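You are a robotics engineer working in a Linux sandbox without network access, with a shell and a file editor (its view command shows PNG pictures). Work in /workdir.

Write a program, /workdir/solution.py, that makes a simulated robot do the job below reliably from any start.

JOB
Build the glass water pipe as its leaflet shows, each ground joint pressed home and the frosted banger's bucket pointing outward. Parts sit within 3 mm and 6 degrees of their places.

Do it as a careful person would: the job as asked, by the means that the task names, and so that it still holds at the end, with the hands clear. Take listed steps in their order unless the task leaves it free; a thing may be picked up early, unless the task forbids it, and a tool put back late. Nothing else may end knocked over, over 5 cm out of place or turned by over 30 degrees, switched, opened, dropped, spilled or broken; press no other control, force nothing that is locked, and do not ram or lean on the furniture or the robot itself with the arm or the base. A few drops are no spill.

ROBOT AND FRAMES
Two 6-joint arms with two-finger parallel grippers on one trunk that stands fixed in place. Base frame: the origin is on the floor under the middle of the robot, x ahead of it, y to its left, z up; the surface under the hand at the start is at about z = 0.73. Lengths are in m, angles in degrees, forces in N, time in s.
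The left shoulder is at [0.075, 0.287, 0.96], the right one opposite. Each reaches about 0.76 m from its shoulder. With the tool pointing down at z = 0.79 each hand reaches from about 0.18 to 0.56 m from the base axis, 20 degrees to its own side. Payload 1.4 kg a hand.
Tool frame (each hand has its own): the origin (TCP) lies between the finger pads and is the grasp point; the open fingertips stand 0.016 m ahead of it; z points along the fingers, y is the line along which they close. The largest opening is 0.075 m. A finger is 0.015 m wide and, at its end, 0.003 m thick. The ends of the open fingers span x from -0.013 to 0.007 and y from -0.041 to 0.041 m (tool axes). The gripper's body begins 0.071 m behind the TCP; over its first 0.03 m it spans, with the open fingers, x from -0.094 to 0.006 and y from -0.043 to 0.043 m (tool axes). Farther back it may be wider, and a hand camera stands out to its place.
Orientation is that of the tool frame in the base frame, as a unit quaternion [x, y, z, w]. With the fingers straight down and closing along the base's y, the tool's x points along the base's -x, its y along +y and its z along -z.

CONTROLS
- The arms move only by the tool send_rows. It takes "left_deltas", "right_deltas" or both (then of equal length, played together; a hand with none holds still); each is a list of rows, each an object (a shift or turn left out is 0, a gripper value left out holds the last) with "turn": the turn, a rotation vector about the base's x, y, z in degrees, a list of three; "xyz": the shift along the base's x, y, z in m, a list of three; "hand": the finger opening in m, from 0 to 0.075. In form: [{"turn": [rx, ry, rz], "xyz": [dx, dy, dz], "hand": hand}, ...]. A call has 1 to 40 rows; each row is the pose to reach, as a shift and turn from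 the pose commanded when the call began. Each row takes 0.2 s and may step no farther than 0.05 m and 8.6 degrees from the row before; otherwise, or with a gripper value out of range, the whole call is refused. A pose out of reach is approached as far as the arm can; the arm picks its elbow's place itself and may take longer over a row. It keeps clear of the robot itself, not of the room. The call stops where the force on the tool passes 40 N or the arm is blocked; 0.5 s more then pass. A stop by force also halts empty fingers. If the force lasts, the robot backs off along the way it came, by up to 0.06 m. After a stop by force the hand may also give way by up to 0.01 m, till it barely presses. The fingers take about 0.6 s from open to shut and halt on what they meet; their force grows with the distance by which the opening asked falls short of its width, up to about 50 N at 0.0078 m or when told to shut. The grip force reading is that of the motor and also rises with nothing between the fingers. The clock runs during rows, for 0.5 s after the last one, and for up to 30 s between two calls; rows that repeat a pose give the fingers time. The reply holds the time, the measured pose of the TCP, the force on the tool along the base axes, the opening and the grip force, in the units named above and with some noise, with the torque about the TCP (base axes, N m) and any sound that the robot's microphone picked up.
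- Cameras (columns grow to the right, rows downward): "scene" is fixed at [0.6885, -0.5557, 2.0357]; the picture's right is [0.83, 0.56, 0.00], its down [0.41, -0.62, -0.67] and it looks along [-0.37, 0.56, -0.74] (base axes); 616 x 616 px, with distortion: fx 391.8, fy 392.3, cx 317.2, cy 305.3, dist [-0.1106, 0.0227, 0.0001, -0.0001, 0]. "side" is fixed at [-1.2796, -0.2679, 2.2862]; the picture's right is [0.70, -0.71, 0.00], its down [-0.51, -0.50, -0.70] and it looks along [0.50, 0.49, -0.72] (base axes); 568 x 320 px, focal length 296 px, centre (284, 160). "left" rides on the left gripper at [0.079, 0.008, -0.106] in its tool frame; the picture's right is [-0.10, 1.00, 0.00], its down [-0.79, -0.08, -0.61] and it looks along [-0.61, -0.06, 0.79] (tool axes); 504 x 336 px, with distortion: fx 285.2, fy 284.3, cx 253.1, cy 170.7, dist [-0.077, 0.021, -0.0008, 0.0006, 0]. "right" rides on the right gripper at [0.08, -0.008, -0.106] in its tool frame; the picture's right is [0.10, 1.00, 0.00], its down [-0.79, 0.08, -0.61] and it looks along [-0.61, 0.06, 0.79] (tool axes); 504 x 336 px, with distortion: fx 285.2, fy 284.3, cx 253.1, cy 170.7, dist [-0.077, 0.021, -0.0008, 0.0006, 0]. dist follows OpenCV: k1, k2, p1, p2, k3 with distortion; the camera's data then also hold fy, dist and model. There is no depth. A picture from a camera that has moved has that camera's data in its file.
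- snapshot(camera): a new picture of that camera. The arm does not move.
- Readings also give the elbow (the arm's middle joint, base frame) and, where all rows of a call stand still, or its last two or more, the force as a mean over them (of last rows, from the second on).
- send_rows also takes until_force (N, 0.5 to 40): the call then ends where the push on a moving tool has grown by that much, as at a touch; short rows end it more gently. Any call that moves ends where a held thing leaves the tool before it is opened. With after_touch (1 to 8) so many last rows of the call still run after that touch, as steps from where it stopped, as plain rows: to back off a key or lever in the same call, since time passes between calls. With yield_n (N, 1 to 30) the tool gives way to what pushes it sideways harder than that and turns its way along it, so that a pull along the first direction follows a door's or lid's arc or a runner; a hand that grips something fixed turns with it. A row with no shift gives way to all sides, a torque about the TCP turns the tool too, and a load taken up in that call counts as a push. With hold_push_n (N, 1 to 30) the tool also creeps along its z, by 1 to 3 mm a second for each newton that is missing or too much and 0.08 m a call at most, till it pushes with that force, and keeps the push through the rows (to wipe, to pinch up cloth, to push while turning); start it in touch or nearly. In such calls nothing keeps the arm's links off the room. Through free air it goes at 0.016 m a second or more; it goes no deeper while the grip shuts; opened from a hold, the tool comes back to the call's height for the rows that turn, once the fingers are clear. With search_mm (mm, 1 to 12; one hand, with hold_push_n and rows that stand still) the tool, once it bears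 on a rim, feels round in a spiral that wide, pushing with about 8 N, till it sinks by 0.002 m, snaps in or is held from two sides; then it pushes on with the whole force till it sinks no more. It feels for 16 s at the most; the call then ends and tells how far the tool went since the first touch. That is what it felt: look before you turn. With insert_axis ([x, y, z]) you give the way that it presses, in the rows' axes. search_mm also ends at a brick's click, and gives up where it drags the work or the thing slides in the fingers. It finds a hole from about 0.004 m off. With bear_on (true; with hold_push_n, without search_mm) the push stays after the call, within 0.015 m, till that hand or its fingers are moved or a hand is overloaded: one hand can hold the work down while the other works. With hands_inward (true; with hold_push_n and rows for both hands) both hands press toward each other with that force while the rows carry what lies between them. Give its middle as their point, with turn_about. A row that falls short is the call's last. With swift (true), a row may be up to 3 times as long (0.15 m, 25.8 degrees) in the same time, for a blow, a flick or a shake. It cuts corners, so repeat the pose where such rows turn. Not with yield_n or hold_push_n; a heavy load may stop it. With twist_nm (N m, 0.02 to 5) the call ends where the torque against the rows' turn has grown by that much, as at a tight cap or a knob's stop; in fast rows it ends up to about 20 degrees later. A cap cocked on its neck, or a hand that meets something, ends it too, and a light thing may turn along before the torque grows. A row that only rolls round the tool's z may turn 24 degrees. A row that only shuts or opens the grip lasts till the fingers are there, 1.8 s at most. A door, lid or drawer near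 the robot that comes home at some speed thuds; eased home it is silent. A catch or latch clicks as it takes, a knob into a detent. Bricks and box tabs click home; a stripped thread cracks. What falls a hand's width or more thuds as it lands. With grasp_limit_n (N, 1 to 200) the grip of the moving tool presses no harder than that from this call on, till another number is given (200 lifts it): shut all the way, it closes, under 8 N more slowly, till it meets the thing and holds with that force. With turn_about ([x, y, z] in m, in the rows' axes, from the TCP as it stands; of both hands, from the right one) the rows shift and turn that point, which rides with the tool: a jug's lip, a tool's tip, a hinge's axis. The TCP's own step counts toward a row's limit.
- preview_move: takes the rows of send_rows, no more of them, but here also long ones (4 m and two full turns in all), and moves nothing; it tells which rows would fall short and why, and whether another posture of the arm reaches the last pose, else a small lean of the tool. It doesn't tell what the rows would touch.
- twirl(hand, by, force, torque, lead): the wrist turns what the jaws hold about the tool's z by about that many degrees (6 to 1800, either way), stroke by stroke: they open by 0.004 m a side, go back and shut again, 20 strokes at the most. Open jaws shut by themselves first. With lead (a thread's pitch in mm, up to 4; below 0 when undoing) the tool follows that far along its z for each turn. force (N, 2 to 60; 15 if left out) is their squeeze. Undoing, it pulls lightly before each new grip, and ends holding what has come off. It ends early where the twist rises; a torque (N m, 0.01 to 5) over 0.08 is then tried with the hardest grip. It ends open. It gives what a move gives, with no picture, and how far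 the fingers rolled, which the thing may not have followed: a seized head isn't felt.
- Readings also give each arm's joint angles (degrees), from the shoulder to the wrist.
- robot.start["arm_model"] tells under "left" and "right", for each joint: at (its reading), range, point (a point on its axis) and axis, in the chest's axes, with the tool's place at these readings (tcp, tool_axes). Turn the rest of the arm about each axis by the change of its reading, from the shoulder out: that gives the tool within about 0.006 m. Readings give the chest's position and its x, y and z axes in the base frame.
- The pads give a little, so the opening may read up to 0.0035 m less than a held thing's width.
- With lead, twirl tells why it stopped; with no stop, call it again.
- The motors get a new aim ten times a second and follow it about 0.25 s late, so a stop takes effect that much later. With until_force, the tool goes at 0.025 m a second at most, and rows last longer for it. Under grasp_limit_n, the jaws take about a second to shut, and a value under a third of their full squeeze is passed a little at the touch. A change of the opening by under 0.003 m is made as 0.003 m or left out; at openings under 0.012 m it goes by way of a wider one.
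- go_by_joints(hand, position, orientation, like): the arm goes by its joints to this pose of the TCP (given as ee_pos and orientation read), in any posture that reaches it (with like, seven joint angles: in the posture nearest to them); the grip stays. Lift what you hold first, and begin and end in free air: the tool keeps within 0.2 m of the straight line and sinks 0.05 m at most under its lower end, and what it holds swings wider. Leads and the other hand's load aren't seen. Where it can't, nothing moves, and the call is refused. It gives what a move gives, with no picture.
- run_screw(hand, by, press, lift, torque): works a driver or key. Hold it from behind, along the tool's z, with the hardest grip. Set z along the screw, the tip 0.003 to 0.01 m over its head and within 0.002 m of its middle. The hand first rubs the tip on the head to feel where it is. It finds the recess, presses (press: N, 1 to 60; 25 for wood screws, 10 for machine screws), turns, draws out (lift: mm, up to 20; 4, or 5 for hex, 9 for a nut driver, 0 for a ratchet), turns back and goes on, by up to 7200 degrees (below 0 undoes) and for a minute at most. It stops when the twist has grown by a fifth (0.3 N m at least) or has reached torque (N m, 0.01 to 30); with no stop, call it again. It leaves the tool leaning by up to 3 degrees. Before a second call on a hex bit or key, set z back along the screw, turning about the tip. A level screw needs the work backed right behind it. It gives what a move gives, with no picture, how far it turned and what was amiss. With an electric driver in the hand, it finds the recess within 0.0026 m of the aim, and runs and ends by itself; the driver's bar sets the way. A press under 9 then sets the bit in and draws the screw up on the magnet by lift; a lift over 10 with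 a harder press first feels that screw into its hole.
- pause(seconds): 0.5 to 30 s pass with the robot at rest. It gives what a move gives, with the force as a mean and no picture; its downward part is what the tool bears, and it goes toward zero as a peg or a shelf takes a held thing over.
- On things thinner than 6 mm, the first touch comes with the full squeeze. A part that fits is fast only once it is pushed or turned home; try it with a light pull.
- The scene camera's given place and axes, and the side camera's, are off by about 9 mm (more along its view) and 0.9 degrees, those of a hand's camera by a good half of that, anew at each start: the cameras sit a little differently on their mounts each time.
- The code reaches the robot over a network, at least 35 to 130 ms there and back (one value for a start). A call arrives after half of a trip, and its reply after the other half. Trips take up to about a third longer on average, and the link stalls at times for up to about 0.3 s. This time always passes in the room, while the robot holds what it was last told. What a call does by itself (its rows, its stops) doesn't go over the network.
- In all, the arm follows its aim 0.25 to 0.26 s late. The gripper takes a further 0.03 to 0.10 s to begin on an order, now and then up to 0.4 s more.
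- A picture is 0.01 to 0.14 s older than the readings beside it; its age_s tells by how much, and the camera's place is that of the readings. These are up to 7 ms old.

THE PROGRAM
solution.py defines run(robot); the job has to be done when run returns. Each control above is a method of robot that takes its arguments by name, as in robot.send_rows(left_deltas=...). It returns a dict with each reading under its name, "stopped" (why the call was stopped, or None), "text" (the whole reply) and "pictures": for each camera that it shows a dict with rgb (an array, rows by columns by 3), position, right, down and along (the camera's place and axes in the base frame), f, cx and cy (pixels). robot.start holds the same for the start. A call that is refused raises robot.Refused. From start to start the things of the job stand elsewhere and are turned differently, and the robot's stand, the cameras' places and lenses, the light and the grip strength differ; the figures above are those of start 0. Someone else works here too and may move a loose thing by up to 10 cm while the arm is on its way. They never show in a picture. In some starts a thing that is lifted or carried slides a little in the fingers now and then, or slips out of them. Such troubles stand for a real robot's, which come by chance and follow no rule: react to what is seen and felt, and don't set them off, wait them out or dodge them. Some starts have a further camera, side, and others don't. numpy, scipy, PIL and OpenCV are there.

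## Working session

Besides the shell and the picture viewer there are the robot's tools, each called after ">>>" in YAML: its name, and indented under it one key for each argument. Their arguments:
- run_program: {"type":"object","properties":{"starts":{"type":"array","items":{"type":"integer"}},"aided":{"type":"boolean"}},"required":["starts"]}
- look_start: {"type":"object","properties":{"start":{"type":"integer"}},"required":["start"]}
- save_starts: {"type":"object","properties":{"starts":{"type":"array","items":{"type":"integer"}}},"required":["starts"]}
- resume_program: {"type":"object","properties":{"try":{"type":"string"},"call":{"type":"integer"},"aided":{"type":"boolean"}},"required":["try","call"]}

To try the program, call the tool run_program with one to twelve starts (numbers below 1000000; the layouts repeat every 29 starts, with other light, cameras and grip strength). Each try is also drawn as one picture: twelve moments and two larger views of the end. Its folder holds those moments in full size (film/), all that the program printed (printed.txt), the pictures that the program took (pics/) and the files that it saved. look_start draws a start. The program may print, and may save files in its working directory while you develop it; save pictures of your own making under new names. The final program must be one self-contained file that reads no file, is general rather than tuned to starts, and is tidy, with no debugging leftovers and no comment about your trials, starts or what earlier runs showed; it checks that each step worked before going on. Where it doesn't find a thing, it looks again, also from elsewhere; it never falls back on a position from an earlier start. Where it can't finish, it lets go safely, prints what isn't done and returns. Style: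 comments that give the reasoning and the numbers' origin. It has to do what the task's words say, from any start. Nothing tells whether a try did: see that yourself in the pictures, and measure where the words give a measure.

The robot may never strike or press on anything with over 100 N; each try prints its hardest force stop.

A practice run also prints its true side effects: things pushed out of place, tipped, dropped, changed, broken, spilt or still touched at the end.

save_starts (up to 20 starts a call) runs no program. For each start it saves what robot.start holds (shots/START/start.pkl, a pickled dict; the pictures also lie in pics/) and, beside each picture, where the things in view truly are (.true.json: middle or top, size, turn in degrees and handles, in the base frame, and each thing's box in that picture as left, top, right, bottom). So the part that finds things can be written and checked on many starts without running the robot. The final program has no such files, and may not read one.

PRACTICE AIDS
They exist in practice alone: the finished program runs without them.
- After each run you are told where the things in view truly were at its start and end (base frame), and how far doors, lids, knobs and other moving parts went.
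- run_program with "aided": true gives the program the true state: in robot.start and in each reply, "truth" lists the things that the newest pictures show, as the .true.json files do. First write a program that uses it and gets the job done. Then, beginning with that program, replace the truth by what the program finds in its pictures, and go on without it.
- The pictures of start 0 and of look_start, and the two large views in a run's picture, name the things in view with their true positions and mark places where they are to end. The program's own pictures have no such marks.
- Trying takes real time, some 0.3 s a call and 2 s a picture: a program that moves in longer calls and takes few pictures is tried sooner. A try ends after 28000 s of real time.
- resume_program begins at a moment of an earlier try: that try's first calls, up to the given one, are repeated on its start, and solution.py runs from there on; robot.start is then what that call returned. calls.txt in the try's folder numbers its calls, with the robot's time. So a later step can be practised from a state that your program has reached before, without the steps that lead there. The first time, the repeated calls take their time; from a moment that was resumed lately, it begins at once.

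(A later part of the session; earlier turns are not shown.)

```bash
cd /workdir && cat src/70_task.py
```

```text
# ----------------------------------------------------------------------------- the job

# Tool place (of the left hand), heading and pitch, from which the cameras together see the bench twice over.
SURVEY = [((0.27, 0.18, 1.05), 0, 15), ((0.26, 0.42, 1.03), 0, 12), ((0.35, 0.42, 0.96), -45, 5)]
# Spots on the left half of the bench for a closer search from the side, which also sees behind things.
SEARCH = [(0.33, 0.16), (0.57, 0.16), (0.55, 0.42), (0.31, 0.42), (0.44, 0.27), (0.66, 0.30), (0.44, 0.03), (0.44, 0.55)]
GRIP_FORCE = 45  # N; holds against the hardest push
SOFT_FORCE = 10  # N; for the lid, which is rubber and loses its shape in a hard grip
MOST_TRIES = 6   # at any one part
TOUCH = 3.5      # N; more than the joints' friction shows in the force along z


class Setback(Exception):
    """A step did not come off. The part is then taken up anew from what the cameras show."""


class Builder:
    def __init__(self, robot):
        self.world = World()
        self.hands = Hands(robot, self.world)
        self.eyes = Eyes(self.world, self.hands)
        self.planner = Planner(self.world)
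        self.arms = list(self.world.arms.values())
        self.parts = [self.world.bodies[name] for name in SEATS]
        self.home, self.attempt = set(), frame()  # attempt: the tool pose that was last made for

    # ---- getting about

    def other(self, arm):
        return self.world.arms[-arm.side]

    def load(self, arm):
        return next((part for part in self.parts if part.parent is arm), None)

    def go(self, arm, pose, opening=None):
        """Take the tool to a pose by a clear way, with the other arm parked if it is in that way."""
        widest, other = max(arm.opening, opening or 0), self.other(arm)
        legs = self.planner.route(arm, pose, widest, -2 * MM)
        if (legs is None or min(room.min() for _, room in legs) < 0.02) and not self.load(other) and self.park(other):
            legs = self.planner.route(arm, pose, widest, -2 * MM)
        if legs is None:
            raise Setback("there is no clear way")
        if not self.hands.follow(arm, legs, opening):
            raise Setback("the arm was stopped on its way")

    def try_going(self, arm, pose, opening=None):
        """Like go, for poses in the open that can be done without. Tells whether the arm got there."""
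        legs = None if pose is None else self.planner.route(arm, pose, opening or arm.opening, 0.015)
        return legs is not None and self.hands.follow(arm, legs, opening)

    def park(self, arm):
        """Tells whether the arm had to move for it."""
        return length((arm.pose - PARK[arm.side])[:3, 3]) > 0.03 and self.try_going(arm, PARK[arm.side])

    def aim_at(self, arm, target, distance, **options):
        """Bring a free hand's camera to bear on the target. Tells whether there was a way to."""
        return self.try_going(arm, self.planner.viewpoint(arm, target, distance, **options), 0.075)

    def glide(self, arm, pose, **options):
        if not self.hands.glide(arm, pose, **options):
            raise Setback("the arm was stopped")

    def settle(self, arm, pose, within):
        if not self.hands.settle(arm, pose, within):
            raise Setback("something is in the hand's way")

    # ---- finding the parts

    def survey(self, wanted):
        """Look over the bench from one place after another until all that is wanted has been found."""
        eyes, older, free = self.eyes, [], [arm for arm in self.arms if not self.load(arm)]
        for count, stop in enumerate(SURVEY + SEARCH):
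            for arm in free:
                mirror = np.array([1, arm.side, 1])
                if stop in SURVEY:
                    place, yaw, pitch = stop
                    self.try_going(arm, frame(place * mirror, tool_axes(yaw * arm.side * DEG, pitch * DEG)), 0.075)
                else:
                    self.aim_at(arm, np.r_[stop, TABLE_Z + 0.02] * mirror, 0.27, unlike=[np.array([1.0, 0, -1])])
            views = eyes.look(*free)
            eyes.revise(older)
            eyes.find_fixtures(views, older)
            if count >= 2:
                eyes.fill_racks([part for part in self.parts if part.lost and part not in self.home], views + older)
                for body in [body for body in wanted if body.lost and body not in self.home]:
                    eyes.find(body, views + older, least=0.66 - 0.02 * count)
            older += frozen(views)
            if not any(body.lost for body in wanted):
                return True
        return False

    def examine(self, body):
        """Look at a body closely from two sides. Tells whether it is there, or was found nearby."""
        older, sights = [], []
        for _ in range(2):
            spot = body.centre
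            for arm in sorted(self.arms, key=lambda arm: length(spot - SHOULDER[arm.side])):
                if not self.load(arm) and self.aim_at(arm, spot, 0.12 + 1.4 * body.radius, unlike=sights, ignore=[body]):
                    views = self.eyes.look(arm)
                    body.missed = body.lost or not self.eyes.confirm(body, views)
                    if body.missed or body.parent is None and body.name in SEATS:
                        self.eyes.find(body, views + older)
                    sights.append(spot - arm.camera[:3, 3])
                    older += frozen(views)
                    break
        return not body.lost

    def locate(self, body):
        """Make sure of where a body is that stands free, or that was not at its place."""
        for _ in range(2):
            if body.parent and not body.lost or body.known and self.examine(body):
                return
            if not self.survey([body]):
                break
        raise Setback("%s not found" % body.name)

    def expect(self, part, views):
        """Check that the views show the part, which may have moved a little with its rack or by itself."""
        support = part if part.parent is None else self.world.base if self.world.in_socket(part) else part.parent
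        if self.world.agreement(views, part) < 0.7 and self.eyes.refute(support, views):
            support.missed = True
        elif not self.eyes.confirm(part, views):
            part.missed = True
        if part.lost:
            raise Setback("it is not where it was")

    # ---- handling

    def take(self, part, move):
        """Close the fingers on the part, correcting the aim by the hand's own camera as it comes nearer."""
        arm, world, planned = move.arm, self.world, part.centre
        self.attempt = part.pose @ move.grip
        self.go(arm, backed_off(part.pose @ move.grip), move.width + move.spare)
        self.expect(part, self.eyes.look(arm))
        if length(part.centre - planned) > 0.015:
            raise Setback("it is not where the grip was planned for")
        self.settle(arm, backed_off(part.pose @ move.grip, BACK_OFF - 0.01), 2 * MM)
        self.glide(arm, part.pose @ move.grip, stride=0.01)
        for _ in range(2):
            self.eyes.look(arm)
            off = length(between(arm.pose, part.pose @ move.grip)[0])
            self.settle(arm, part.pose @ move.grip, 1 * MM)
            if off < 5 * MM:
                break
        self.hands.fingers(arm, 0, grasp_limit_n=SOFT_FORCE if BLACK in part.looks else GRIP_FORCE)
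        # The pads give by up to 3.5 mm, and the glass is not quite the round shape that it is taken for.
        if not -6 * MM < arm.opening - move.width < 2.5 * MM:
            self.let_go(arm, max(arm.opening, move.width))
            part.missed = not world.in_socket(part)
            raise Setback("the fingers did not close on it as planned")
        # The pads centre the part and square it to them; only its place and tilt along them remain as seen.
        shift, rotvec = between(frame(), inverse(arm.pose) @ part.pose @ move.grip)
        held = arm.pose @ frame(shift * (1, 0, 1), turn(rotvec * (0, 1, 0))) @ inverse(move.grip)
        world.put(part, arm, held, (1.5, 0.5, 1.5, 1.5, 2.5, 1.5), arm.pose)

    def let_go(self, arm, width):
        self.hands.fingers(arm, width + SPARE)
        self.hands.glide(arm, backed_off(arm.pose))

    def holds(self, part):
        """The thinnest stretch of any part is 8 mm across."""
        return isinstance(part.parent, Arm) and part.parent.opening > 5 * MM

    def watch(self, part, arms):
        """Look at the part in the hand, which may have slid between the fingers or out of them."""
        if not self.holds(part):
            raise Setback("it slipped out of the fingers")
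        views = self.eyes.look(*arms)
        self.eyes.confirm(part, views)
        return views

    def lower(self, part, goal, height):
        """Lower the part until it is this high over its goal, or meets something."""
        arm = part.parent
        for _ in range(15):
            left = min((part.pose - goal)[2, 3] - height, 0.02)
            if (left < 2 * MM or not self.hands.glide(arm, shifted(arm.pose, -left * UP), stride=0.005, still=3)
                    or self.hands.force(arm)[2] > TOUCH):
                break

    def set_down(self, part, goal):
        arm, self.attempt = part.parent, goal @ inverse(part.local)
        self.go(arm, shifted(self.attempt, 0.03 * UP))
        for height in (0.015, 0.006):
            self.watch(part, [arm])
            self.hands.settle(arm, shifted(goal, height * UP) @ inverse(part.local), 2 * MM)
        self.lower(part, goal, -2 * MM)
        self.world.put(part, None, shifted(part.pose, (goal - part.pose)[2, 3] * UP), 2 * LYING)
        self.let_go(arm, arm.opening)

    def shove(self, part):
        """Push a loose part out of a corner in which the fingers cannot get round it."""
        stroke = None if part.parent else self.planner.stroke(part)
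        if stroke is None:
            raise Setback("no grip on it is within reach")
        arm, first, last = stroke
        self.go(arm, backed_off(first), 0.0)
        self.glide(arm, first, stride=0.01)
        self.settle(arm, first, 2 * MM)
        part.missed = True
        self.hands.glide(arm, last, stride=0.004)
        self.glide(arm, backed_off(arm.pose))

    # ---- making a joint

    def over_seat(self, part, goal, shift):
        """The tool's pose that holds the part shifted from its seat as now known, with the spin of goal."""
        seat = self.world.seat(part)
        axes = seat if not part.round and self.faces_out(part, goal, 20) else goal
        return frame(seat[:3, 3] + shift, axes[:3, :3]) @ inverse(part.local)

    def faces_out(self, part, pose, degrees):
        """Whether the banger's bucket points outward at this pose; a round part has no wrong way round."""
        return part.round or abs(wrapped(heading(pose[:3, 1]) - heading(self.world.base.pose[:3, 1]))) < degrees * DEG

    def miss(self, part):
        return (part.pose - self.world.seat(part))[:3, 3]

    def watch_joint(self, part, cameras):
        """Like watch. Tells whether the base is still there, as far as the cameras can say."""
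        base = self.world.base
        base.missed = self.eyes.refute(base, self.watch(part, cameras))
        return not base.missed

    def present(self, part, goal):
        """Hold the part 22 mm clear over its socket and bring the other hand's camera to watch from the side.
        Gives the arms whose cameras see the joint: none if the base has gone."""
        arm, world = part.parent, self.world
        parent, _, depth = SEATS[part.name]
        height = (CLEAR_HEIGHTS[part.name] + 0.022) * UP
        self.go(arm, self.over_seat(part, goal, height))
        if not self.watch_joint(part, [arm]):
            return []
        mouth = carry(world.seat(part), (depth + 5) * MM * UP)
        watching = self.aim_at(self.other(arm), mouth, 0.19, unlike=[mouth - arm.camera[:3, 3], UP],
                               ignore=[part, world.bodies[parent]], sweep=(0, -height, -height - BACK_OFF * arm.pose[:3, 2]))
        return self.arms if watching else [arm]

    def line_up(self, part, goal, cameras, offset):
        """Bring the part's foot to 4 mm over the socket's mouth, down a funnel that narrows as the aim improves.
        Tells whether the base stayed in its place."""
        depth = SEATS[part.name][2] * MM
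        for _ in range(4):
            if not self.watch_joint(part, cameras):
                return False
            miss = self.miss(part) - offset
            aside = length(miss[:2])
            height = (CLEAR_HEIGHTS[part.name] if aside > 2.5 * MM and miss[2] > CLEAR_HEIGHTS[part.name] else depth) + 4 * MM
            near = miss[2] < depth + 12 * MM and aside < 2.5 * MM
            target = self.over_seat(part, goal, offset + (height + (0 if near else 4 * MM)) * UP)
            if not self.hands.settle(part.parent, target, 0.6 * MM) or near:
                break
        return True

    def enter(self, part, goal, cameras):
        """Lower the part's foot into the socket, and tell whether it went in. A foot that lands on the rim is
        lifted and tried again, offset by the miss that the cameras show, or else to each side in turn."""
        arm, depth, offset, snaps = part.parent, SEATS[part.name][2] * MM, np.zeros(3), self.hands.snaps
        for attempt in range(5):
            if not self.line_up(part, goal, cameras, offset):
                break
            hovering = self.hands.aim[arm]
            self.lower(part, self.world.seat(part), max(depth - 0.012, 0))
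            self.watch(part, cameras)
            miss = self.miss(part)
            if miss[2] < depth - min(6.5 * MM, depth / 2) and length(miss[:2]) < 6 * MM or self.hands.snaps > snaps:
                return True
            self.eyes.doubt(self.world.base, 0.5)
            self.hands.aim_for(arm, hovering)
            self.glide(arm, shifted(arm.pose, 6 * MM * UP))
            side = 1.5 * MM * np.array([np.cos(attempt * 2.4), np.sin(attempt * 2.4), 0])
            offset = offset - 0.7 * miss * (1, 1, 0) if 1.2 * MM < length(miss[:2]) < 4 * MM and attempt % 2 == 0 else side
        return False

    def insert(self, part, goal):
        """Get the part into its socket, with a fresh look for the base before another go. Gives the watching arms."""
        for _ in range(3):
            cameras = self.present(part, goal)
            if cameras and self.enter(part, goal, cameras):
                return cameras
            self.glide(part.parent, shifted(part.parent.pose, 0.02 * UP))
            self.park(part.parent)
            self.locate(self.world.base)
        raise Setback("its foot did not find the socket")

    def press_home(self, part, goal, push):
        """Lower the part to its seat and press with growing force until the joint snaps home. Gives that force."""
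        arm, hands, snaps = part.parent, self.hands, self.hands.snaps
        if self.miss(part)[2] > 8 * MM:
            hands.glide(arm, self.over_seat(part, goal, 5 * MM * UP), stride=0.005, still=3)
        if hands.force(arm)[2] < TOUCH:
            self.lower(part, self.world.seat(part), -4 * MM)
        rest, resting, lags = hands.aim[arm], hands.force(arm)[2], lag_per_newton(arm.points, arm.axes, part.pose[:3, 3])
        most, force = min(6 if part.name in DROP_IN else 30, push, MOST_LAG / abs(lags).max()), resting
        while hands.snaps == snaps and force < most - 1:
            force = min(force + 4, most)
            if not hands.aim_for(arm, rest + (force - resting) * lags, stride=0.003, still=3):
                break
        hands.aim_for(arm, rest + (1 - resting) * lags, stride=0.008)
        return force

    def join(self, part, move, in_socket):
        """Make the joint, let go and check the result. A ground joint is home when it has been heard to snap,
        or else when it sits right after a second and firm push."""
        snaps, self.attempt = self.hands.snaps, move.goal @ move.grip
        cameras = [move.arm] if in_socket else self.insert(part, move.goal)
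        force = 0
        if not self.faces_out(part, part.pose, 4):
            self.lower(part, self.world.seat(part), 2 * MM)  # once it has snapped home, it cannot be turned
        elif self.hands.snaps == snaps:
            force = self.press_home(part, move.goal, move.push)
        self.eyes.doubt(self.world.base, 0.7)
        snapped = self.hands.snaps > snaps
        if not snapped:
            self.watch(part, cameras)
            if not self.at_seat(part):
                raise Setback("it does not go down into its socket")
        self.leave_in_socket(part)
        views = self.eyes.look(*cameras)
        part.missed = not self.eyes.confirm(part, views) and not snapped
        if snapped or in_socket and force > FIRM_PUSH and self.sits_right(part):
            self.home.add(part)
        self.audit(views)

    def at_seat(self, part):
        """Whether the part is deep enough in its socket to stay there."""
        miss, depth = self.miss(part), SEATS[part.name][2] * MM
        return length(miss[:2]) < 6 * MM and abs(miss[2]) < depth - max(4 * MM, 0.35 * depth)

    def put_in_socket(self, part):
        pose, seat = part.pose, self.world.seat(part)
        pose = frame(seat[:3, 3], swing(pose[:3, 2], seat[:3, 2]) @ pose[:3, :3])
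        self.world.put(part, self.world.bodies[SEATS[part.name][0]], pose, 1.5 * IN_SOCKET, seat)

    def leave_in_socket(self, part):
        arm = part.parent
        self.put_in_socket(part)
        self.let_go(arm, arm.opening + 2 * MM)
        self.eyes.doubt(self.world.base, 0.3)

    def sits_right(self, part):
        """The job's own tolerance."""
        return (not part.lost and length(self.miss(part)) < 3 * MM and angle_between(part.pose[:3, 2], UP) < 6 * DEG
                and self.faces_out(part, part.pose, 6))

    def audit(self, views):
        """A part that only lies in its socket can be knocked askew again, for as long as nothing covers it."""
        for part in [part for part in self.parts if part in self.home and part.name in DROP_IN]:
            apart = np.array([(other.pose - part.pose)[:3, 3] for other in self.home])
            if not ((length(apart[:, :2]) < 0.02) & (apart[:, 2] > 0)).any():
                part.missed = self.eyes.refute(part, views)
                if not self.sits_right(part):
                    self.home.remove(part)

    # ---- the leaflet's steps

    def recover(self, part):
        """Leave nothing in the hands and both arms parked."""
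        arm = part.parent
        if self.holds(part) and self.at_seat(part):
            self.leave_in_socket(part)  # it may be fast already, and lifting it would lift the pipe
        for _ in range(3):
            if self.holds(part):
                try:
                    self.hands.glide(arm, shifted(arm.pose, 0.03 * UP))
                    self.park(self.other(arm))
                    self.set_down(part, self.planner.put_down(part))
                except Setback:
                    self.planner.failed.append(self.attempt)
        if self.holds(part):
            self.lower(part, frame(TABLE_Z * UP), 0)  # onto whatever is below
        if isinstance(part.parent, Arm):
            self.let_go(arm, arm.opening)
            part.parent = part.local = None
        for arm in self.arms:
            self.park(arm)

    def settled_in(self, part):
        """Whether a part that only drops in lies right in its socket, on a closer look if need be."""
        if not self.sits_right(part):
            self.eyes.doubt(part, 4)
            self.examine(part)
        return self.sits_right(part)

    def install(self, part):
        """One try at a part: by way of stopovers on the table if need be, and with a new grip for the push."""
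        world = self.world
        for _ in range(5):
            for body in (world.base, world.racks[SLOTS[part.name][0]]):
                if body.lost:
                    self.locate(body)
            self.locate(part)
            if part.parent is None and self.at_seat(part):
                self.put_in_socket(part)
            if world.in_socket(part) and part.name in DROP_IN and self.settled_in(part):
                self.home.add(part)
                return
            if part.lost:
                continue
            in_socket = world.in_socket(part) and part.name not in DROP_IN and self.faces_out(part, part.pose, 4)
            move = self.planner.next_move(part, SPARE) or self.planner.next_move(part, LEAST_SPARE)
            if move is None:
                self.shove(part)
                continue
            self.take(part, move)
            if not in_socket:
                self.glide(move.arm, shifted(move.arm.pose, LIFT * UP), stride=0.01)
            if move.to_seat:
                self.join(part, move, in_socket)
                self.park(self.other(move.arm))
            else:
                self.watch(part, [move.arm])
                self.set_down(part, move.goal)
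            if part in self.home:
                return
        raise Setback("it has not gone home")

    def pending(self):
        """What is left of the first step that is not complete."""
        steps = ([part for part in map(self.world.bodies.get, step) if part not in self.home] for step in STEPS)
        return next(filter(None, steps), [])

    def inspect(self):
        """Look the finished pipe over from both sides."""
        for arm in self.arms:
            self.aim_at(arm, carry(self.world.base.pose, (0, 0.07 * arm.side, 0.18)), 0.25, unlike=[UP])
        views = self.eyes.look(*self.arms)
        self.eyes.confirm(self.world.base, views)
        self.audit(views)

    def build(self):
        self.survey(list(self.world.bodies.values()))
        tries = dict.fromkeys(self.parts, 0)
        while any(tries[part] < MOST_TRIES for part in self.pending()):
            part = min(self.pending(), key=tries.get)
            tries[part] += 1
            try:
                self.install(part)
            except Setback as setback:
                print("%s: %s" % (part.name, setback))
                self.planner.failed.append(self.attempt)
                self.recover(part)
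            if not self.pending():
                self.inspect()
        for arm in self.arms:
            self.park(arm)


def run(robot):
    builder = Builder(robot)
    builder.build()
    left = [part.name for part in builder.parts if part not in builder.home]
    print("Not done: " + ", ".join(left) if left else "The pipe is built.")
```

```bash
cd /workdir && cat src/00_head.py src/40_kit.py src/50_world.py
```

```text
"""Builds the stacking glass water pipe."""
import base64
import copy
import functools
import lzma

import cv2
import numpy as np
from numpy.lib.stride_tricks import sliding_window_view
from scipy.sparse.csgraph import dijkstra
from scipy.spatial import ConvexHull
from scipy.spatial.transform import Rotation

# ----------------------------------------------------------------------------- the kit

TABLE_Z = 0.73
BENCH_HALF_WIDTH = 0.66
(OTHER, PAPER, BAMBOO, PLATE, CLEAR, RED, BLUE, GREEN, TEAL, PURPLE, AMBER, YELLOW, PINK, BLACK, IVORY) = range(15)
# Seen from the kit's middle, the bench's far right corner holds a heap of cloth, which is simply kept out of.
CORNER = [box(OTHER, (30, 400), (-700, -440), (0, 160))]
RACK_TOP = 29 * MM
RACK = [box(BAMBOO, (-90, 90), (-100, 100), (4, 29))]
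LEAFLET = [Block(PAPER, [(x, side * y, z) for x, y, z in ((-96, 210, 0), (38, 210, 265), (96, 150, 0)) for side in (-1, 1)])]
BASE = [Block(PLATE, [(sx * (23 + 25 * np.cos(a)), sy * (85 + 25 * np.sin(a)), z) for sx in (-1, 1) for sy in (-1, 1)
                      for a in np.linspace(0, np.pi / 2, 7) for z in (0, 10.7)]),
        Lathe(CLEAR, [(11, 34), (44, 34), (54, 26), (58, 18.5), (85, 18.5)]),
        Lathe(CLEAR, [(11, 13.3), (78, 13.3)], frame((0, 0.08, 0))),
        Lathe(CLEAR, [(11, 13.3), (78, 13.3)], frame((0, -0.08, 0))),
        rod(CLEAR, (0, 33, 26), (0, 67, 26), 6), rod(CLEAR, (0, -33, 26), (0, -67, 26), 6)]
CHAMBER = [(0, 13.1), (21, 14.1), (21, 19.5), (29, 24), (52, 24), (55, 18.5), (81, 18.5)]
DIFFUSER = [(0, 12.8), (3.5, 12.8), (3.5, 4), (30, 4), (30, 6), (47, 6)]
SHAPES = {
    "long downstem": [Lathe(RED, [(0, 6.1), (35, 6.1), (35, 8.1), (56, 9.1), (56, 11.7), (81, 11.7)])],
    "small ash catcher": [Lathe(CLEAR, [(0, 6.2), (21, 7.1), (21, 19), (55, 19), (55, 12.5), (79, 12.5)])],
    "short downstem": [Lathe(BLUE, [(0, 6.1), (19, 6.1), (19, 8.1), (40, 9.1), (40, 11.7), (65, 11.7)])],
    "round bowl": [Lathe(YELLOW, [(0, 6.2), (21, 7.1), (21, 11.3), (31, 16), (49, 16)])],
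    "bowl lid": [Lathe(BLACK, [(0, 10), (8, 10), (8, 16), (12, 16), (12, 6.7), (27, 6.7)])],
    "first diffuser": [Lathe(AMBER, DIFFUSER)],
    "second diffuser": [Lathe(AMBER, DIFFUSER)],
    "blue chamber": [Lathe(BLUE, CHAMBER)],
    "green chamber": [Lathe(GREEN, CHAMBER)],
    "straight mouthpiece": [Lathe(TEAL, [(0, 13.1), (21, 14.1), (21, 18.8), (42, 15.8), (84, 15), (93, 20), (99, 20)])],
    "reclaim catcher": [Lathe(PURPLE, [(0, 8.1), (21, 9.1), (21, 15), (43, 15), (43, 11), (67, 11)])],
    "frosted banger": [Lathe(CLEAR, [(0, 6.2), (21, 7.1), (21, 9.6), (24, 9.6), (24, 5.3), (37, 5.3)]),
                       rod(CLEAR, (0, 0, 35.5), (0, -2.8, 42.6), 5.3), rod(CLEAR, (0, -2.2, 42), (0, -9.3, 44.8), 5.3),
                       rod(CLEAR, (0, -8, 44.8), (0, -30, 44.8), 5.3),
                       Lathe(CLEAR, [(22, 15), (55, 15)], frame((0, -0.044, 0)))],
    "banger liner": [Lathe(IVORY, [(0, 10.8), (25, 10.8), (25, 15), (37, 15)])],
    "bubble cap": [Lathe(PINK, [(0, 7), (8, 7), (8, 13.5), (17, 13.5), (22, 10.5), (26, 6), (40, 6)])],
}
# rack (1 left, -1 right), row, column, height of the foot
SLOTS = {"long downstem": (1, 1, -1, 4), "small ash catcher": (1, 1, 0, 8), "green chamber": (1, 1, 1, 8),
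         "short downstem": (1, 0, -1, 4), "round bowl": (1, 0, 0, 8), "first diffuser": (1, -1, -1, 4),
         "bowl lid": (1, -1, 0, 21), "reclaim catcher": (-1, 1, 1, 8), "straight mouthpiece": (-1, 1, 0, 8),
         "blue chamber": (-1, 1, -1, 8), "frosted banger": (-1, 0, 1, 8), "banger liner": (-1, -1, 1, 4),
         "bubble cap": (-1, -1, 0, 21), "second diffuser": (-1, -1, -1, 4)}
# the part that takes it, where its foot then is in that part's frame, how deep it is in the socket
SEATS = {"first diffuser": ("base", (0, 0, 57), 28), "reclaim catcher": ("base", (0, -80, 57), 21),
         "long downstem": ("base", (0, 80, 22.5), 56), "blue chamber": ("base", (0, 0, 64), 21),
         "frosted banger": ("reclaim catcher", (0, 0, 46), 21), "small ash catcher": ("long downstem", (0, 0, 60), 21),
         "second diffuser": ("blue chamber", (0, 0, 53), 28), "banger liner": ("frosted banger", (0, -44, 29), 25),
         "short downstem": ("small ash catcher", (0, 0, 40), 40), "green chamber": ("blue chamber", (0, 0, 60), 21),
         "bubble cap": ("banger liner", (0, 0, 29), 8), "round bowl": ("short downstem", (0, 0, 44), 21),
         "bowl lid": ("round bowl", (0, 0, 41), 8), "straight mouthpiece": ("green chamber", (0, 0, 60.5), 21)}
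# How high over its seat each part's foot is clear of everything; a diffuser's stem stands 19 mm out of its socket.
CLEAR_HEIGHTS = {name: (depth + 19 * name.endswith("chamber")) * MM for name, (_, _, depth) in SEATS.items()}
# The leaflet's steps 2 to 6. Within a step the order is free; this one leaves the hand most room.
STEPS = [list(SEATS)[first:first + 3] for first in range(0, len(SEATS), 3)]
# These lie loose in their sockets; all other joints are ground cones that snap home.
DROP_IN = {"first diffuser", "second diffuser", "banger liner", "bubble cap", "bowl lid"}


def slot_pose(name):
    _, row, column, foot = SLOTS[name]
    return frame((0.062 * row, 0.068 * column, foot * MM))


# ----------------------------------------------------------------------------- the gripper

# Camera in the tool's frame as the robot reports it: shift and rotation vector.
MOUNT = {1: (0.0794, 0.0077, -0.107, -0.4967, -0.5474, 1.6014), -1: (0.0797, -0.0077, -0.106, -0.5333, -0.484, 1.4153)}
# Edges of the left gripper's fingers that its camera sees against the background, triangulated
# from pictures at several openings: finger (sign of y), outward direction, corners in mm with y
# counted from that finger's face. The right gripper is the mirror image.
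FINGER_EDGES = [
    (-1, (0, -1, 0), [(8.2, -1.7, 9.7), (8.2, -5.2, -10.5), (8.3, -6.1, -15.9), (8.5, -17.2, -42.9),
                      (8.4, -23.1, -56.4), (8.2, -23.2, -63.2)]),
    (1, (0, 1, 0), [(8.0, 2.2, 9.9), (8.1, 5.2, -7.8), (7.7, 6.8, -14.8), (6.6, 22.0, -48.5), (6.6, 23.0, -53.1),
                    (6.2, 23.4, -66.1)]),
    (-1, (0, 1, 0), [(5.5, -0.3, 14.9), (-6.4, -0.1, 13.9)]),
    (1, (0, -1, 0), [(6.7, 0.1, 14.1), (-6.1, 0.2, 15.2)]),
    (-1, (0, 1, 0), [(-8.9, -0.1, 9.8), (-17.4, -0.1, 0.2), (-30.1, -0.9, -13.9), (-46.8, -2.0, -32.3),
                     (-53.2, -2.4, -39.9)]),
    (1, (0, -1, 0), [(-9.4, 0.1, 9.9), (-17.4, 0.0, 0.1), (-29.5, 0.8, -13.3), (-43.3, 1.8, -28.3)]),
    (1, (0, 0, 1), [(8.3, -29.4, -65.9), (8.2, -13.3, -65.8)])]
# Cross-sections of a finger in mm: place along z, x of its far edge, thickness.
FINGER_SECTIONS = [(14.5, -6.5, 1.4), (-14, -30, 6), (-52, -63, 22.5), (-71, -90, 23.3)]
FINGER = [[(x, y, z) for z, far, thick in pair for x, y in ((8, 0), (8, thick), (far, 0), (far, thick * 0.8))]
          for pair in zip(FINGER_SECTIONS, FINGER_SECTIONS[1:])]
FINGERS = {sign: [Block(OTHER, np.array(piece) * (1, sign, 1)) for piece in FINGER] for sign in (-1, 1)}
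HAND_BODY = [box(OTHER, (-94, 8), (-43, 43), (-92, -65)), rod(OTHER, (-44, 0, -92), (-44, 0, -200), 33)]
HAND_CAMERA = [box(OTHER, (0, 70), (-8, 8), (-130, -115)), box(OTHER, (65, 105), (-26, 26), (-135, -100))]
WRIST_MOTOR = 0.075  # it stands out along the fifth joint's axis
LINKS = [[rod(OTHER, (0, 0, -25), (0, 0, reach / MM + 25), 38)] for reach in (UPPER_ARM, FOREARM, WRIST_LINK, WRIST_MOTOR)]
PLATFORM = [box(OTHER, (-80, 160), (-410, 410), (820, 910))]


def hand_spheres():
    """The gripper as spheres in the tool's frame: middles when shut, radii, and the way (along y) that each opens."""
    z, far, thick = np.array(FINGER_SECTIONS[::-1]).T
    spheres = []
    for at in np.r_[15.5, 11, 5, -2, -9, -17, -27, -38, -50, -62]:
        edge, wall = np.interp(at, z, far) - 1, np.interp(at, z, thick) + 0.5
        spheres += [(x, sign * y, at, 0, sign) for x in np.linspace(8, edge, 2 + int((8 - edge) / 13))
                    for y in (0, wall) for sign in (-1, 1)]
    spheres += [(x, y, -82, 14, 0) for x in np.linspace(-84, -3, 5) for y in np.linspace(-36, 36, 4)]
    spheres += [(-44, 0, at, 40, 0) for at in (-115, -140, -166)]
    spheres += [(x, 0, -122, 10, 0) for x in (10, 35, 60)] + [(85, y, -114, 21, 0) for y in (-8, 8)]
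    spheres = np.array(spheres)
    return spheres[:, :3] * MM, spheres[:, 3] * MM, spheres[:, 4]


HAND_POINTS, HAND_RADII, HAND_OPENS = hand_spheres()


def hand_points(poses, opening):
    """The spheres' middles for a stack of tool poses, with one opening or one for each."""
    spread = np.multiply.outer(opening / 2, HAND_OPENS)[..., None] * poses[:, None, :3, 1]
    return carry(poses, HAND_POINTS) + spread


# ----------------------------------------------------------------------------- what is where

class Body:
    """A rigid thing. Its pose is kept relative to what bears it: a rack, the part below or a hand."""

    def __init__(self, name, solids, first):
        self.name, self.solids, self.states = name, solids, slice(first, first + 6)
        self.parent, self.local, self.missed = None, None, False
        self.round = len(solids) == 1 and isinstance(solids[0], Lathe)
        self.looks = sorted({solid.look for solid in solids})
        self.skin = np.concatenate([carry(solid.pose, solid.skin()) for solid in solids])
        self.middle = (self.skin.min(0) + self.skin.max(0)) / 2
        self.radius = length(self.skin - self.middle).max()

    @property
    def known(self):
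        return self.local is not None and (self.parent is None or self.parent.known)

    @property
    def lost(self):
        """A thing that was missed at its place stays an obstacle there until it is found again."""
        return self.local is None or self.missed or self.parent is not None and self.parent.lost

    @property
    def pose(self):
        return self.local if self.parent is None else self.parent.pose @ self.local

    @property
    def centre(self):
        return carry(self.pose, self.middle)

    def rides_on(self, body):
        return self is body or isinstance(self.parent, Body) and self.parent.rides_on(body)

    def sensitivity(self, size):
        """How the body moves in the world with each of the estimated states."""
        out = np.zeros((6, size)) if self.parent is None else self.parent.sensitivity(size)
        out[:, self.states] = adjoint(self.pose)
        return out

    def save(self):
        return self.local

    def restore(self, saved, step):
        self.local = None if saved is None else saved @ nudge(step)


class Arm:
    """An arm's readings and the errors in them: the camera's seat (6), the joints' zeros (6),
    the place of the whole arm (6) and the play that each joint happens to sit in (6)."""
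    known, lost = True, False
    PLAY = np.array([0.15, 0.08, 0.1, 0.15, 0.2, 0.2]) * DEG
    SPREAD = np.r_[np.array([3.5, 3.5, 5.5]) * MM, [0.35 * DEG] * 3, [0.45 * DEG] * 3, [2 * DEG] * 3, [1 * MM] * 3,
                   [0.12 * DEG] * 3, PLAY]

    def __init__(self, name, side, first):
        self.name, self.side, self.states = name, side, slice(first, first + 24)
        self.errors, self.shoulder = np.zeros(24), frame(SHOULDER[side])
        self.for_zeros, self.for_sag = calibration(side)
        self.q = self.q_seen = self.read = self.reported_mount = self.opening = None

    def set_read(self, pose):
        self.read, self.q = pose, joints_for(self.side, pose)
        self.restore(self.errors, 0)

    def save(self):
        return self.errors

    def restore(self, saved, step):
        self.errors = saved + step
        camera, zeros, place, play = self.errors.reshape(4, 6)
        self.mount, self.slack = nudge(np.array(MOUNT[self.side])) @ nudge(camera), zeros + play
        self.stand = self.shoulder @ nudge(self.for_zeros @ zeros + self.for_sag + place) @ inverse(self.shoulder)
        self.pose, self.points, self.axes = self.placed(self.q)

    def placed(self, q):
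        """Like forward: where the arm truly is when it reads q."""
        tool, points, axes = forward(self.side, q + self.slack + sag(q))
        return self.stand @ tool, carry(self.stand, points), axes @ self.stand[:3, :3].T

    def reading_at(self, pose):
        """The joint angles that the arm reads when its tool truly is at pose."""
        q = joints_for(self.side, inverse(self.stand) @ pose) - self.slack
        return q - sag(q)

    def hand(self):
        """The gripper as groups of solids with their poses."""
        fingers = [(FINGERS[sign], self.pose @ frame((0, sign * self.opening / 2, 0))) for sign in (-1, 1)]
        return fingers + [(HAND_BODY, self.pose)]

    def whole(self):
        ways = np.r_[np.diff(self.points[1:5], axis=0), self.side * self.axes[4:5]]
        links = [(solids, frame(start, swing(UP, unit(way)))) for solids, start, way in zip(LINKS, self.points[1:], ways)]
        return self.hand() + [(HAND_CAMERA, self.pose)] + links

    def sensitivity(self, size):
        out = np.zeros((6, size))
        joints = np.c_[np.cross(self.points, self.axes), self.axes].T
        whole = adjoint(self.shoulder)
        out[:, self.states][:, 6:] = np.c_[joints + whole @ self.for_zeros, whole, joints]
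        return out

    @property
    def camera(self):
        return self.pose @ self.mount

    def camera_sensitivity(self, size):
        out = self.sensitivity(size)
        out[:, self.states][:, :6] = adjoint(self.camera)
        return out

    def finger_outline(self):
        rows = []
        for sign, outward, corners in FINGER_EDGES:
            corners = np.array(corners) * MM + (0, sign * self.opening / 2, 0)
            for a, b in zip(corners, corners[1:]):
                count = int(np.clip(length(b - a) / (2.5 * MM), 2, 8))
                rows += [np.r_[a + (k + 0.5) / count * (b - a), unit(b - a), outward] for k in range(count)]
        rows = np.array(rows) * np.tile((1, self.side, 1), 3)
        return rows[:, :3], rows[:, 3:6], rows[:, 6:]


class World:
    """All poses and the arms' errors in one Kalman filter that is fed with outlines in pictures."""

    def __init__(self):
        self.arms = {1: Arm("left", 1, 0), -1: Arm("right", -1, 24)}
        shapes = dict(SHAPES, **{"base": BASE, "left rack": RACK, "right rack": RACK, "leaflet": LEAFLET})
        self.bodies = {name: Body(name, solids, 48 + 6 * k) for k, (name, solids) in enumerate(shapes.items())}
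        self.base, self.racks = self.bodies["base"], {1: self.bodies["left rack"], -1: self.bodies["right rack"]}
        self.bench = None  # the kit's middle, which is where the base is first seen
        self.size = 48 + 6 * len(self.bodies)
        self.covariance = np.diag(np.r_[Arm.SPREAD, Arm.SPREAD, np.zeros(self.size - 48)] ** 2)
        self.nodes = list(self.arms.values()) + list(self.bodies.values())

    def known_bodies(self):
        return [body for body in self.bodies.values() if body.known]

    def seat(self, part):
        """Where the part belongs, turned like the base: that points the banger's bucket outward."""
        parent, foot, _ = SEATS[part.name]
        return frame(carry(self.bodies[parent].pose, np.array(foot) * MM), self.base.pose[:3, :3])

    def in_socket(self, part):
        return part.parent is self.bodies[SEATS[part.name][0]]

    def holes(self, body):
        """The places that are made for a part, each as what has the hole and the part's pose in it."""
        if body.name in SEATS:
            rack, below = self.racks[SLOTS[body.name][0]], self.bodies[SEATS[body.name][0]]
            if not rack.lost:
                yield rack, rack.pose @ slot_pose(body.name)
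            if not below.lost and below.rides_on(self.base):
                yield below, self.seat(body)

    def put(self, body, parent, pose, spread, about=None):
        """Start afresh with this body at pose."""
        body.parent, body.missed = parent, False
        body.local = pose if parent is None else inverse(parent.pose) @ pose
        self.covariance[body.states] = 0
        self.covariance[:, body.states] = 0
        self.loosen(body, spread, about)

    def loosen(self, body, spread, about=None):
        """Allow for a shift (mm) and a turn (degrees) in the frame about, or else upright about its middle."""
        about = frame(body.centre) if about is None else about
        root = adjoint(inverse(body.pose) @ about) * spread * np.repeat([MM, DEG], 3)
        root[5] *= not body.round
        self.covariance[body.states, body.states] += root @ root.T

    def save(self):
        return self.covariance.copy(), [(node, vars(node).copy()) for node in self.nodes]

    def restore(self, saved):
        self.covariance = saved[0].copy()
        for node, state in saved[1]:
            vars(node).update(state)

    def age(self, arm):
        """A joint that has moved by a degree or so has forgotten where in its play it sat."""
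        moved = np.inf if arm.q_seen is None else abs(arm.q - arm.q_seen)
        keep, arm.q_seen = 0.97 * np.exp(-moved / (1.5 * DEG)) * np.ones(6), arm.q
        play = np.arange(arm.states.stop - 6, arm.states.stop)
        self.covariance[play] *= keep[:, None]
        self.covariance[:, play] *= keep
        self.covariance[play, play] += (1 - keep ** 2) * Arm.PLAY ** 2
        arm.restore(arm.errors * np.r_[np.ones(18), keep], 0)

    def screens(self, arm):
        """Every solid that can hide a thing from this arm's camera, as (owner, solid, pose)."""
        other = self.arms[-arm.side]
        groups = ([(body, body.solids, body.pose) for body in self.bodies.values() if not body.lost]
                  + [(arm, *group) for group in arm.hand()] + [(other, *group) for group in other.whole()])
        return [(owner, solid, pose) for owner, solids, pose in groups for solid in solids]

    def outlines(self, view, bodies, spacing=4):
        """Where the bodies show against another look, a point each spacing pixels:
        world points, pixels, outward normals, looks and the index of the body."""
        camera = view.arm.camera
        eye, found = camera[:3, 3], [np.zeros((0, 11))]
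        for index, body in enumerate(bodies):
            for solid in body.solids:
                place = body.pose @ solid.pose
                ahead = carry(inverse(camera) @ place, solid.middle)
                if ahead[2] + solid.radius < 0.02 or np.hypot(*ahead[:2]) - 1.6 * solid.radius > 1.2 * ahead[2]:
                    continue
                step = spacing * max(length(ahead), 0.08) / view.focal * (1.5 if isinstance(solid, Block) else 1)
                points, along, outward = solid.outline(carry(inverse(place), eye), step)
                found.append(np.c_[carry(place, points), along @ place[:3, :3].T, outward @ place[:3, :3].T,
                                   np.tile((solid.look, index), (len(points), 1))])
        found = np.concatenate(found)
        pixels, normals, keep = view.normals(camera, found[:, :3], found[:, 3:6], found[:, 6:9])
        points, pixels, normals, (looks, owners) = found[keep, :3], pixels[keep], normals[keep], found[keep, 9:].T.astype(int)
        rays = view.rays(camera, np.concatenate([pixels + by * normals for by in (0.4, 2.5, -1.5)]))
        keep, distance = np.ones(len(points), bool), length(points - eye) - 0.7 * MM
        for owner, solid, pose in self.screens(view.arm):
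            beside, outside, inside = first_hit([solid], pose, eye, rays).reshape(3, -1)
            alike, own = looks == solid.look, owners == (bodies.index(owner) if owner in bodies else -1)
            keep &= np.where(alike & own, np.isinf(beside),
                             (np.minimum(outside, inside) > distance) & (np.isinf(outside) | ~alike))
        return points[keep], pixels[keep], normals[keep], looks[keep], owners[keep]

    def measure(self, view, bodies):
        """For each body in view and for the camera's own fingers: the outline (pixels, normals, looks), how
        a motion of the body against the camera shifts it, and how the states make that motion."""
        arm, terms = view.arm, {}
        points, pixels, normals, looks, owners = self.outlines(view, bodies)
        pieces = [(body, *(each[owners == k] for each in (points, pixels, normals, looks))) for k, body in enumerate(bodies)]
        live = arm is self.arms[arm.side]
        if live:
            points, along, outward = arm.finger_outline()
            pixels, normals, keep = view.normals(arm.mount, points, along, outward)
            pieces.append((arm, carry(arm.pose, points[keep]), pixels[keep], normals[keep], np.full(keep.sum(), OTHER)))
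        for body, points, *outline in pieces:
            if len(points) > 3:
                pull = view.gradients(arm.camera, points, outline[1])
                chain = body.sensitivity(self.size) - live * arm.camera_sensitivity(self.size)
                terms[view, body] = outline, np.c_[pull, np.cross(points, pull)], chain
        return terms

    def shown(self, views, body):
        """For each point in view on the outline of the body, and of all that it bears: is it there within 2 pixels?"""
        shown, family = [np.zeros(0, bool)], [each for each in self.bodies.values() if not each.lost and each.rides_on(body)]
        for view in views:
            _, pixels, normals, looks, _ = self.outlines(view, family)
            if len(pixels):
                shown.append(view.edges(pixels, normals, looks, 2)[1] > 0)
        return np.concatenate(shown)

    def agreement(self, views, body):
        """The share of that outline that is there; low, too, where little of it is in view."""
        shown = self.shown(views, body)
        return shown.sum() / (len(shown) + 5)

    def fit(self, views, bodies):
        """Update from these views, seeking each outline within ever fewer pixels. An outline
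        that still disagrees in the end belongs to something that has moved, and is left out."""
        saved = [node.save() for node in self.nodes]
        values, vectors = np.linalg.eigh(self.covariance)
        root = (vectors * np.sqrt(np.maximum(values, 0)))[:, values > 1e-14]
        step, information, widest = np.zeros(root.shape[1]), np.eye(root.shape[1]), np.inf
        for most in (45, 30, 18, 10, 5, 3):
            if most > 1.5 * widest:
                continue
            terms, widest = [], 0
            for view in views:
                for outline, slopes, chain in self.measure(view, bodies).values():
                    chain = chain @ root
                    reach = min(most, 8 + 4 * np.sqrt((slopes @ (chain @ chain.T) * slopes).sum(1).mean()))
                    misfit, trust = view.edges(*outline, int(reach))
                    widest = max(widest, reach)
                    if most > 5 or ((abs(misfit) < most / 2) & (trust > 0)).mean() > 0.3:
                        terms.append((misfit, trust, slopes, chain, max(0.6, reach / 5)))
            start = step
            for _ in range(4):
                information, pull = np.eye(len(step)), -step
                for misfit, trust, slopes, chain, scale in terms:
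                    left = misfit - slopes @ (chain @ (step - start))
                    # Neighbouring points share their errors: an outline counts as some 25 points at most.
                    weight = trust / (1 + (left / scale) ** 2) ** 1.5 / (scale ** 2 * (1 + len(left) / 25))
                    information = information + chain.T @ (slopes.T @ (weight[:, None] * slopes)) @ chain
                    pull = pull + chain.T @ (slopes.T @ (weight * left))
                step = step + np.linalg.solve(information, pull)
            change = root @ step
            for node, before in zip(self.nodes, saved):
                node.restore(before, change[node.states])
        self.covariance = root @ np.linalg.solve(information, root.T)
        return step @ step
```

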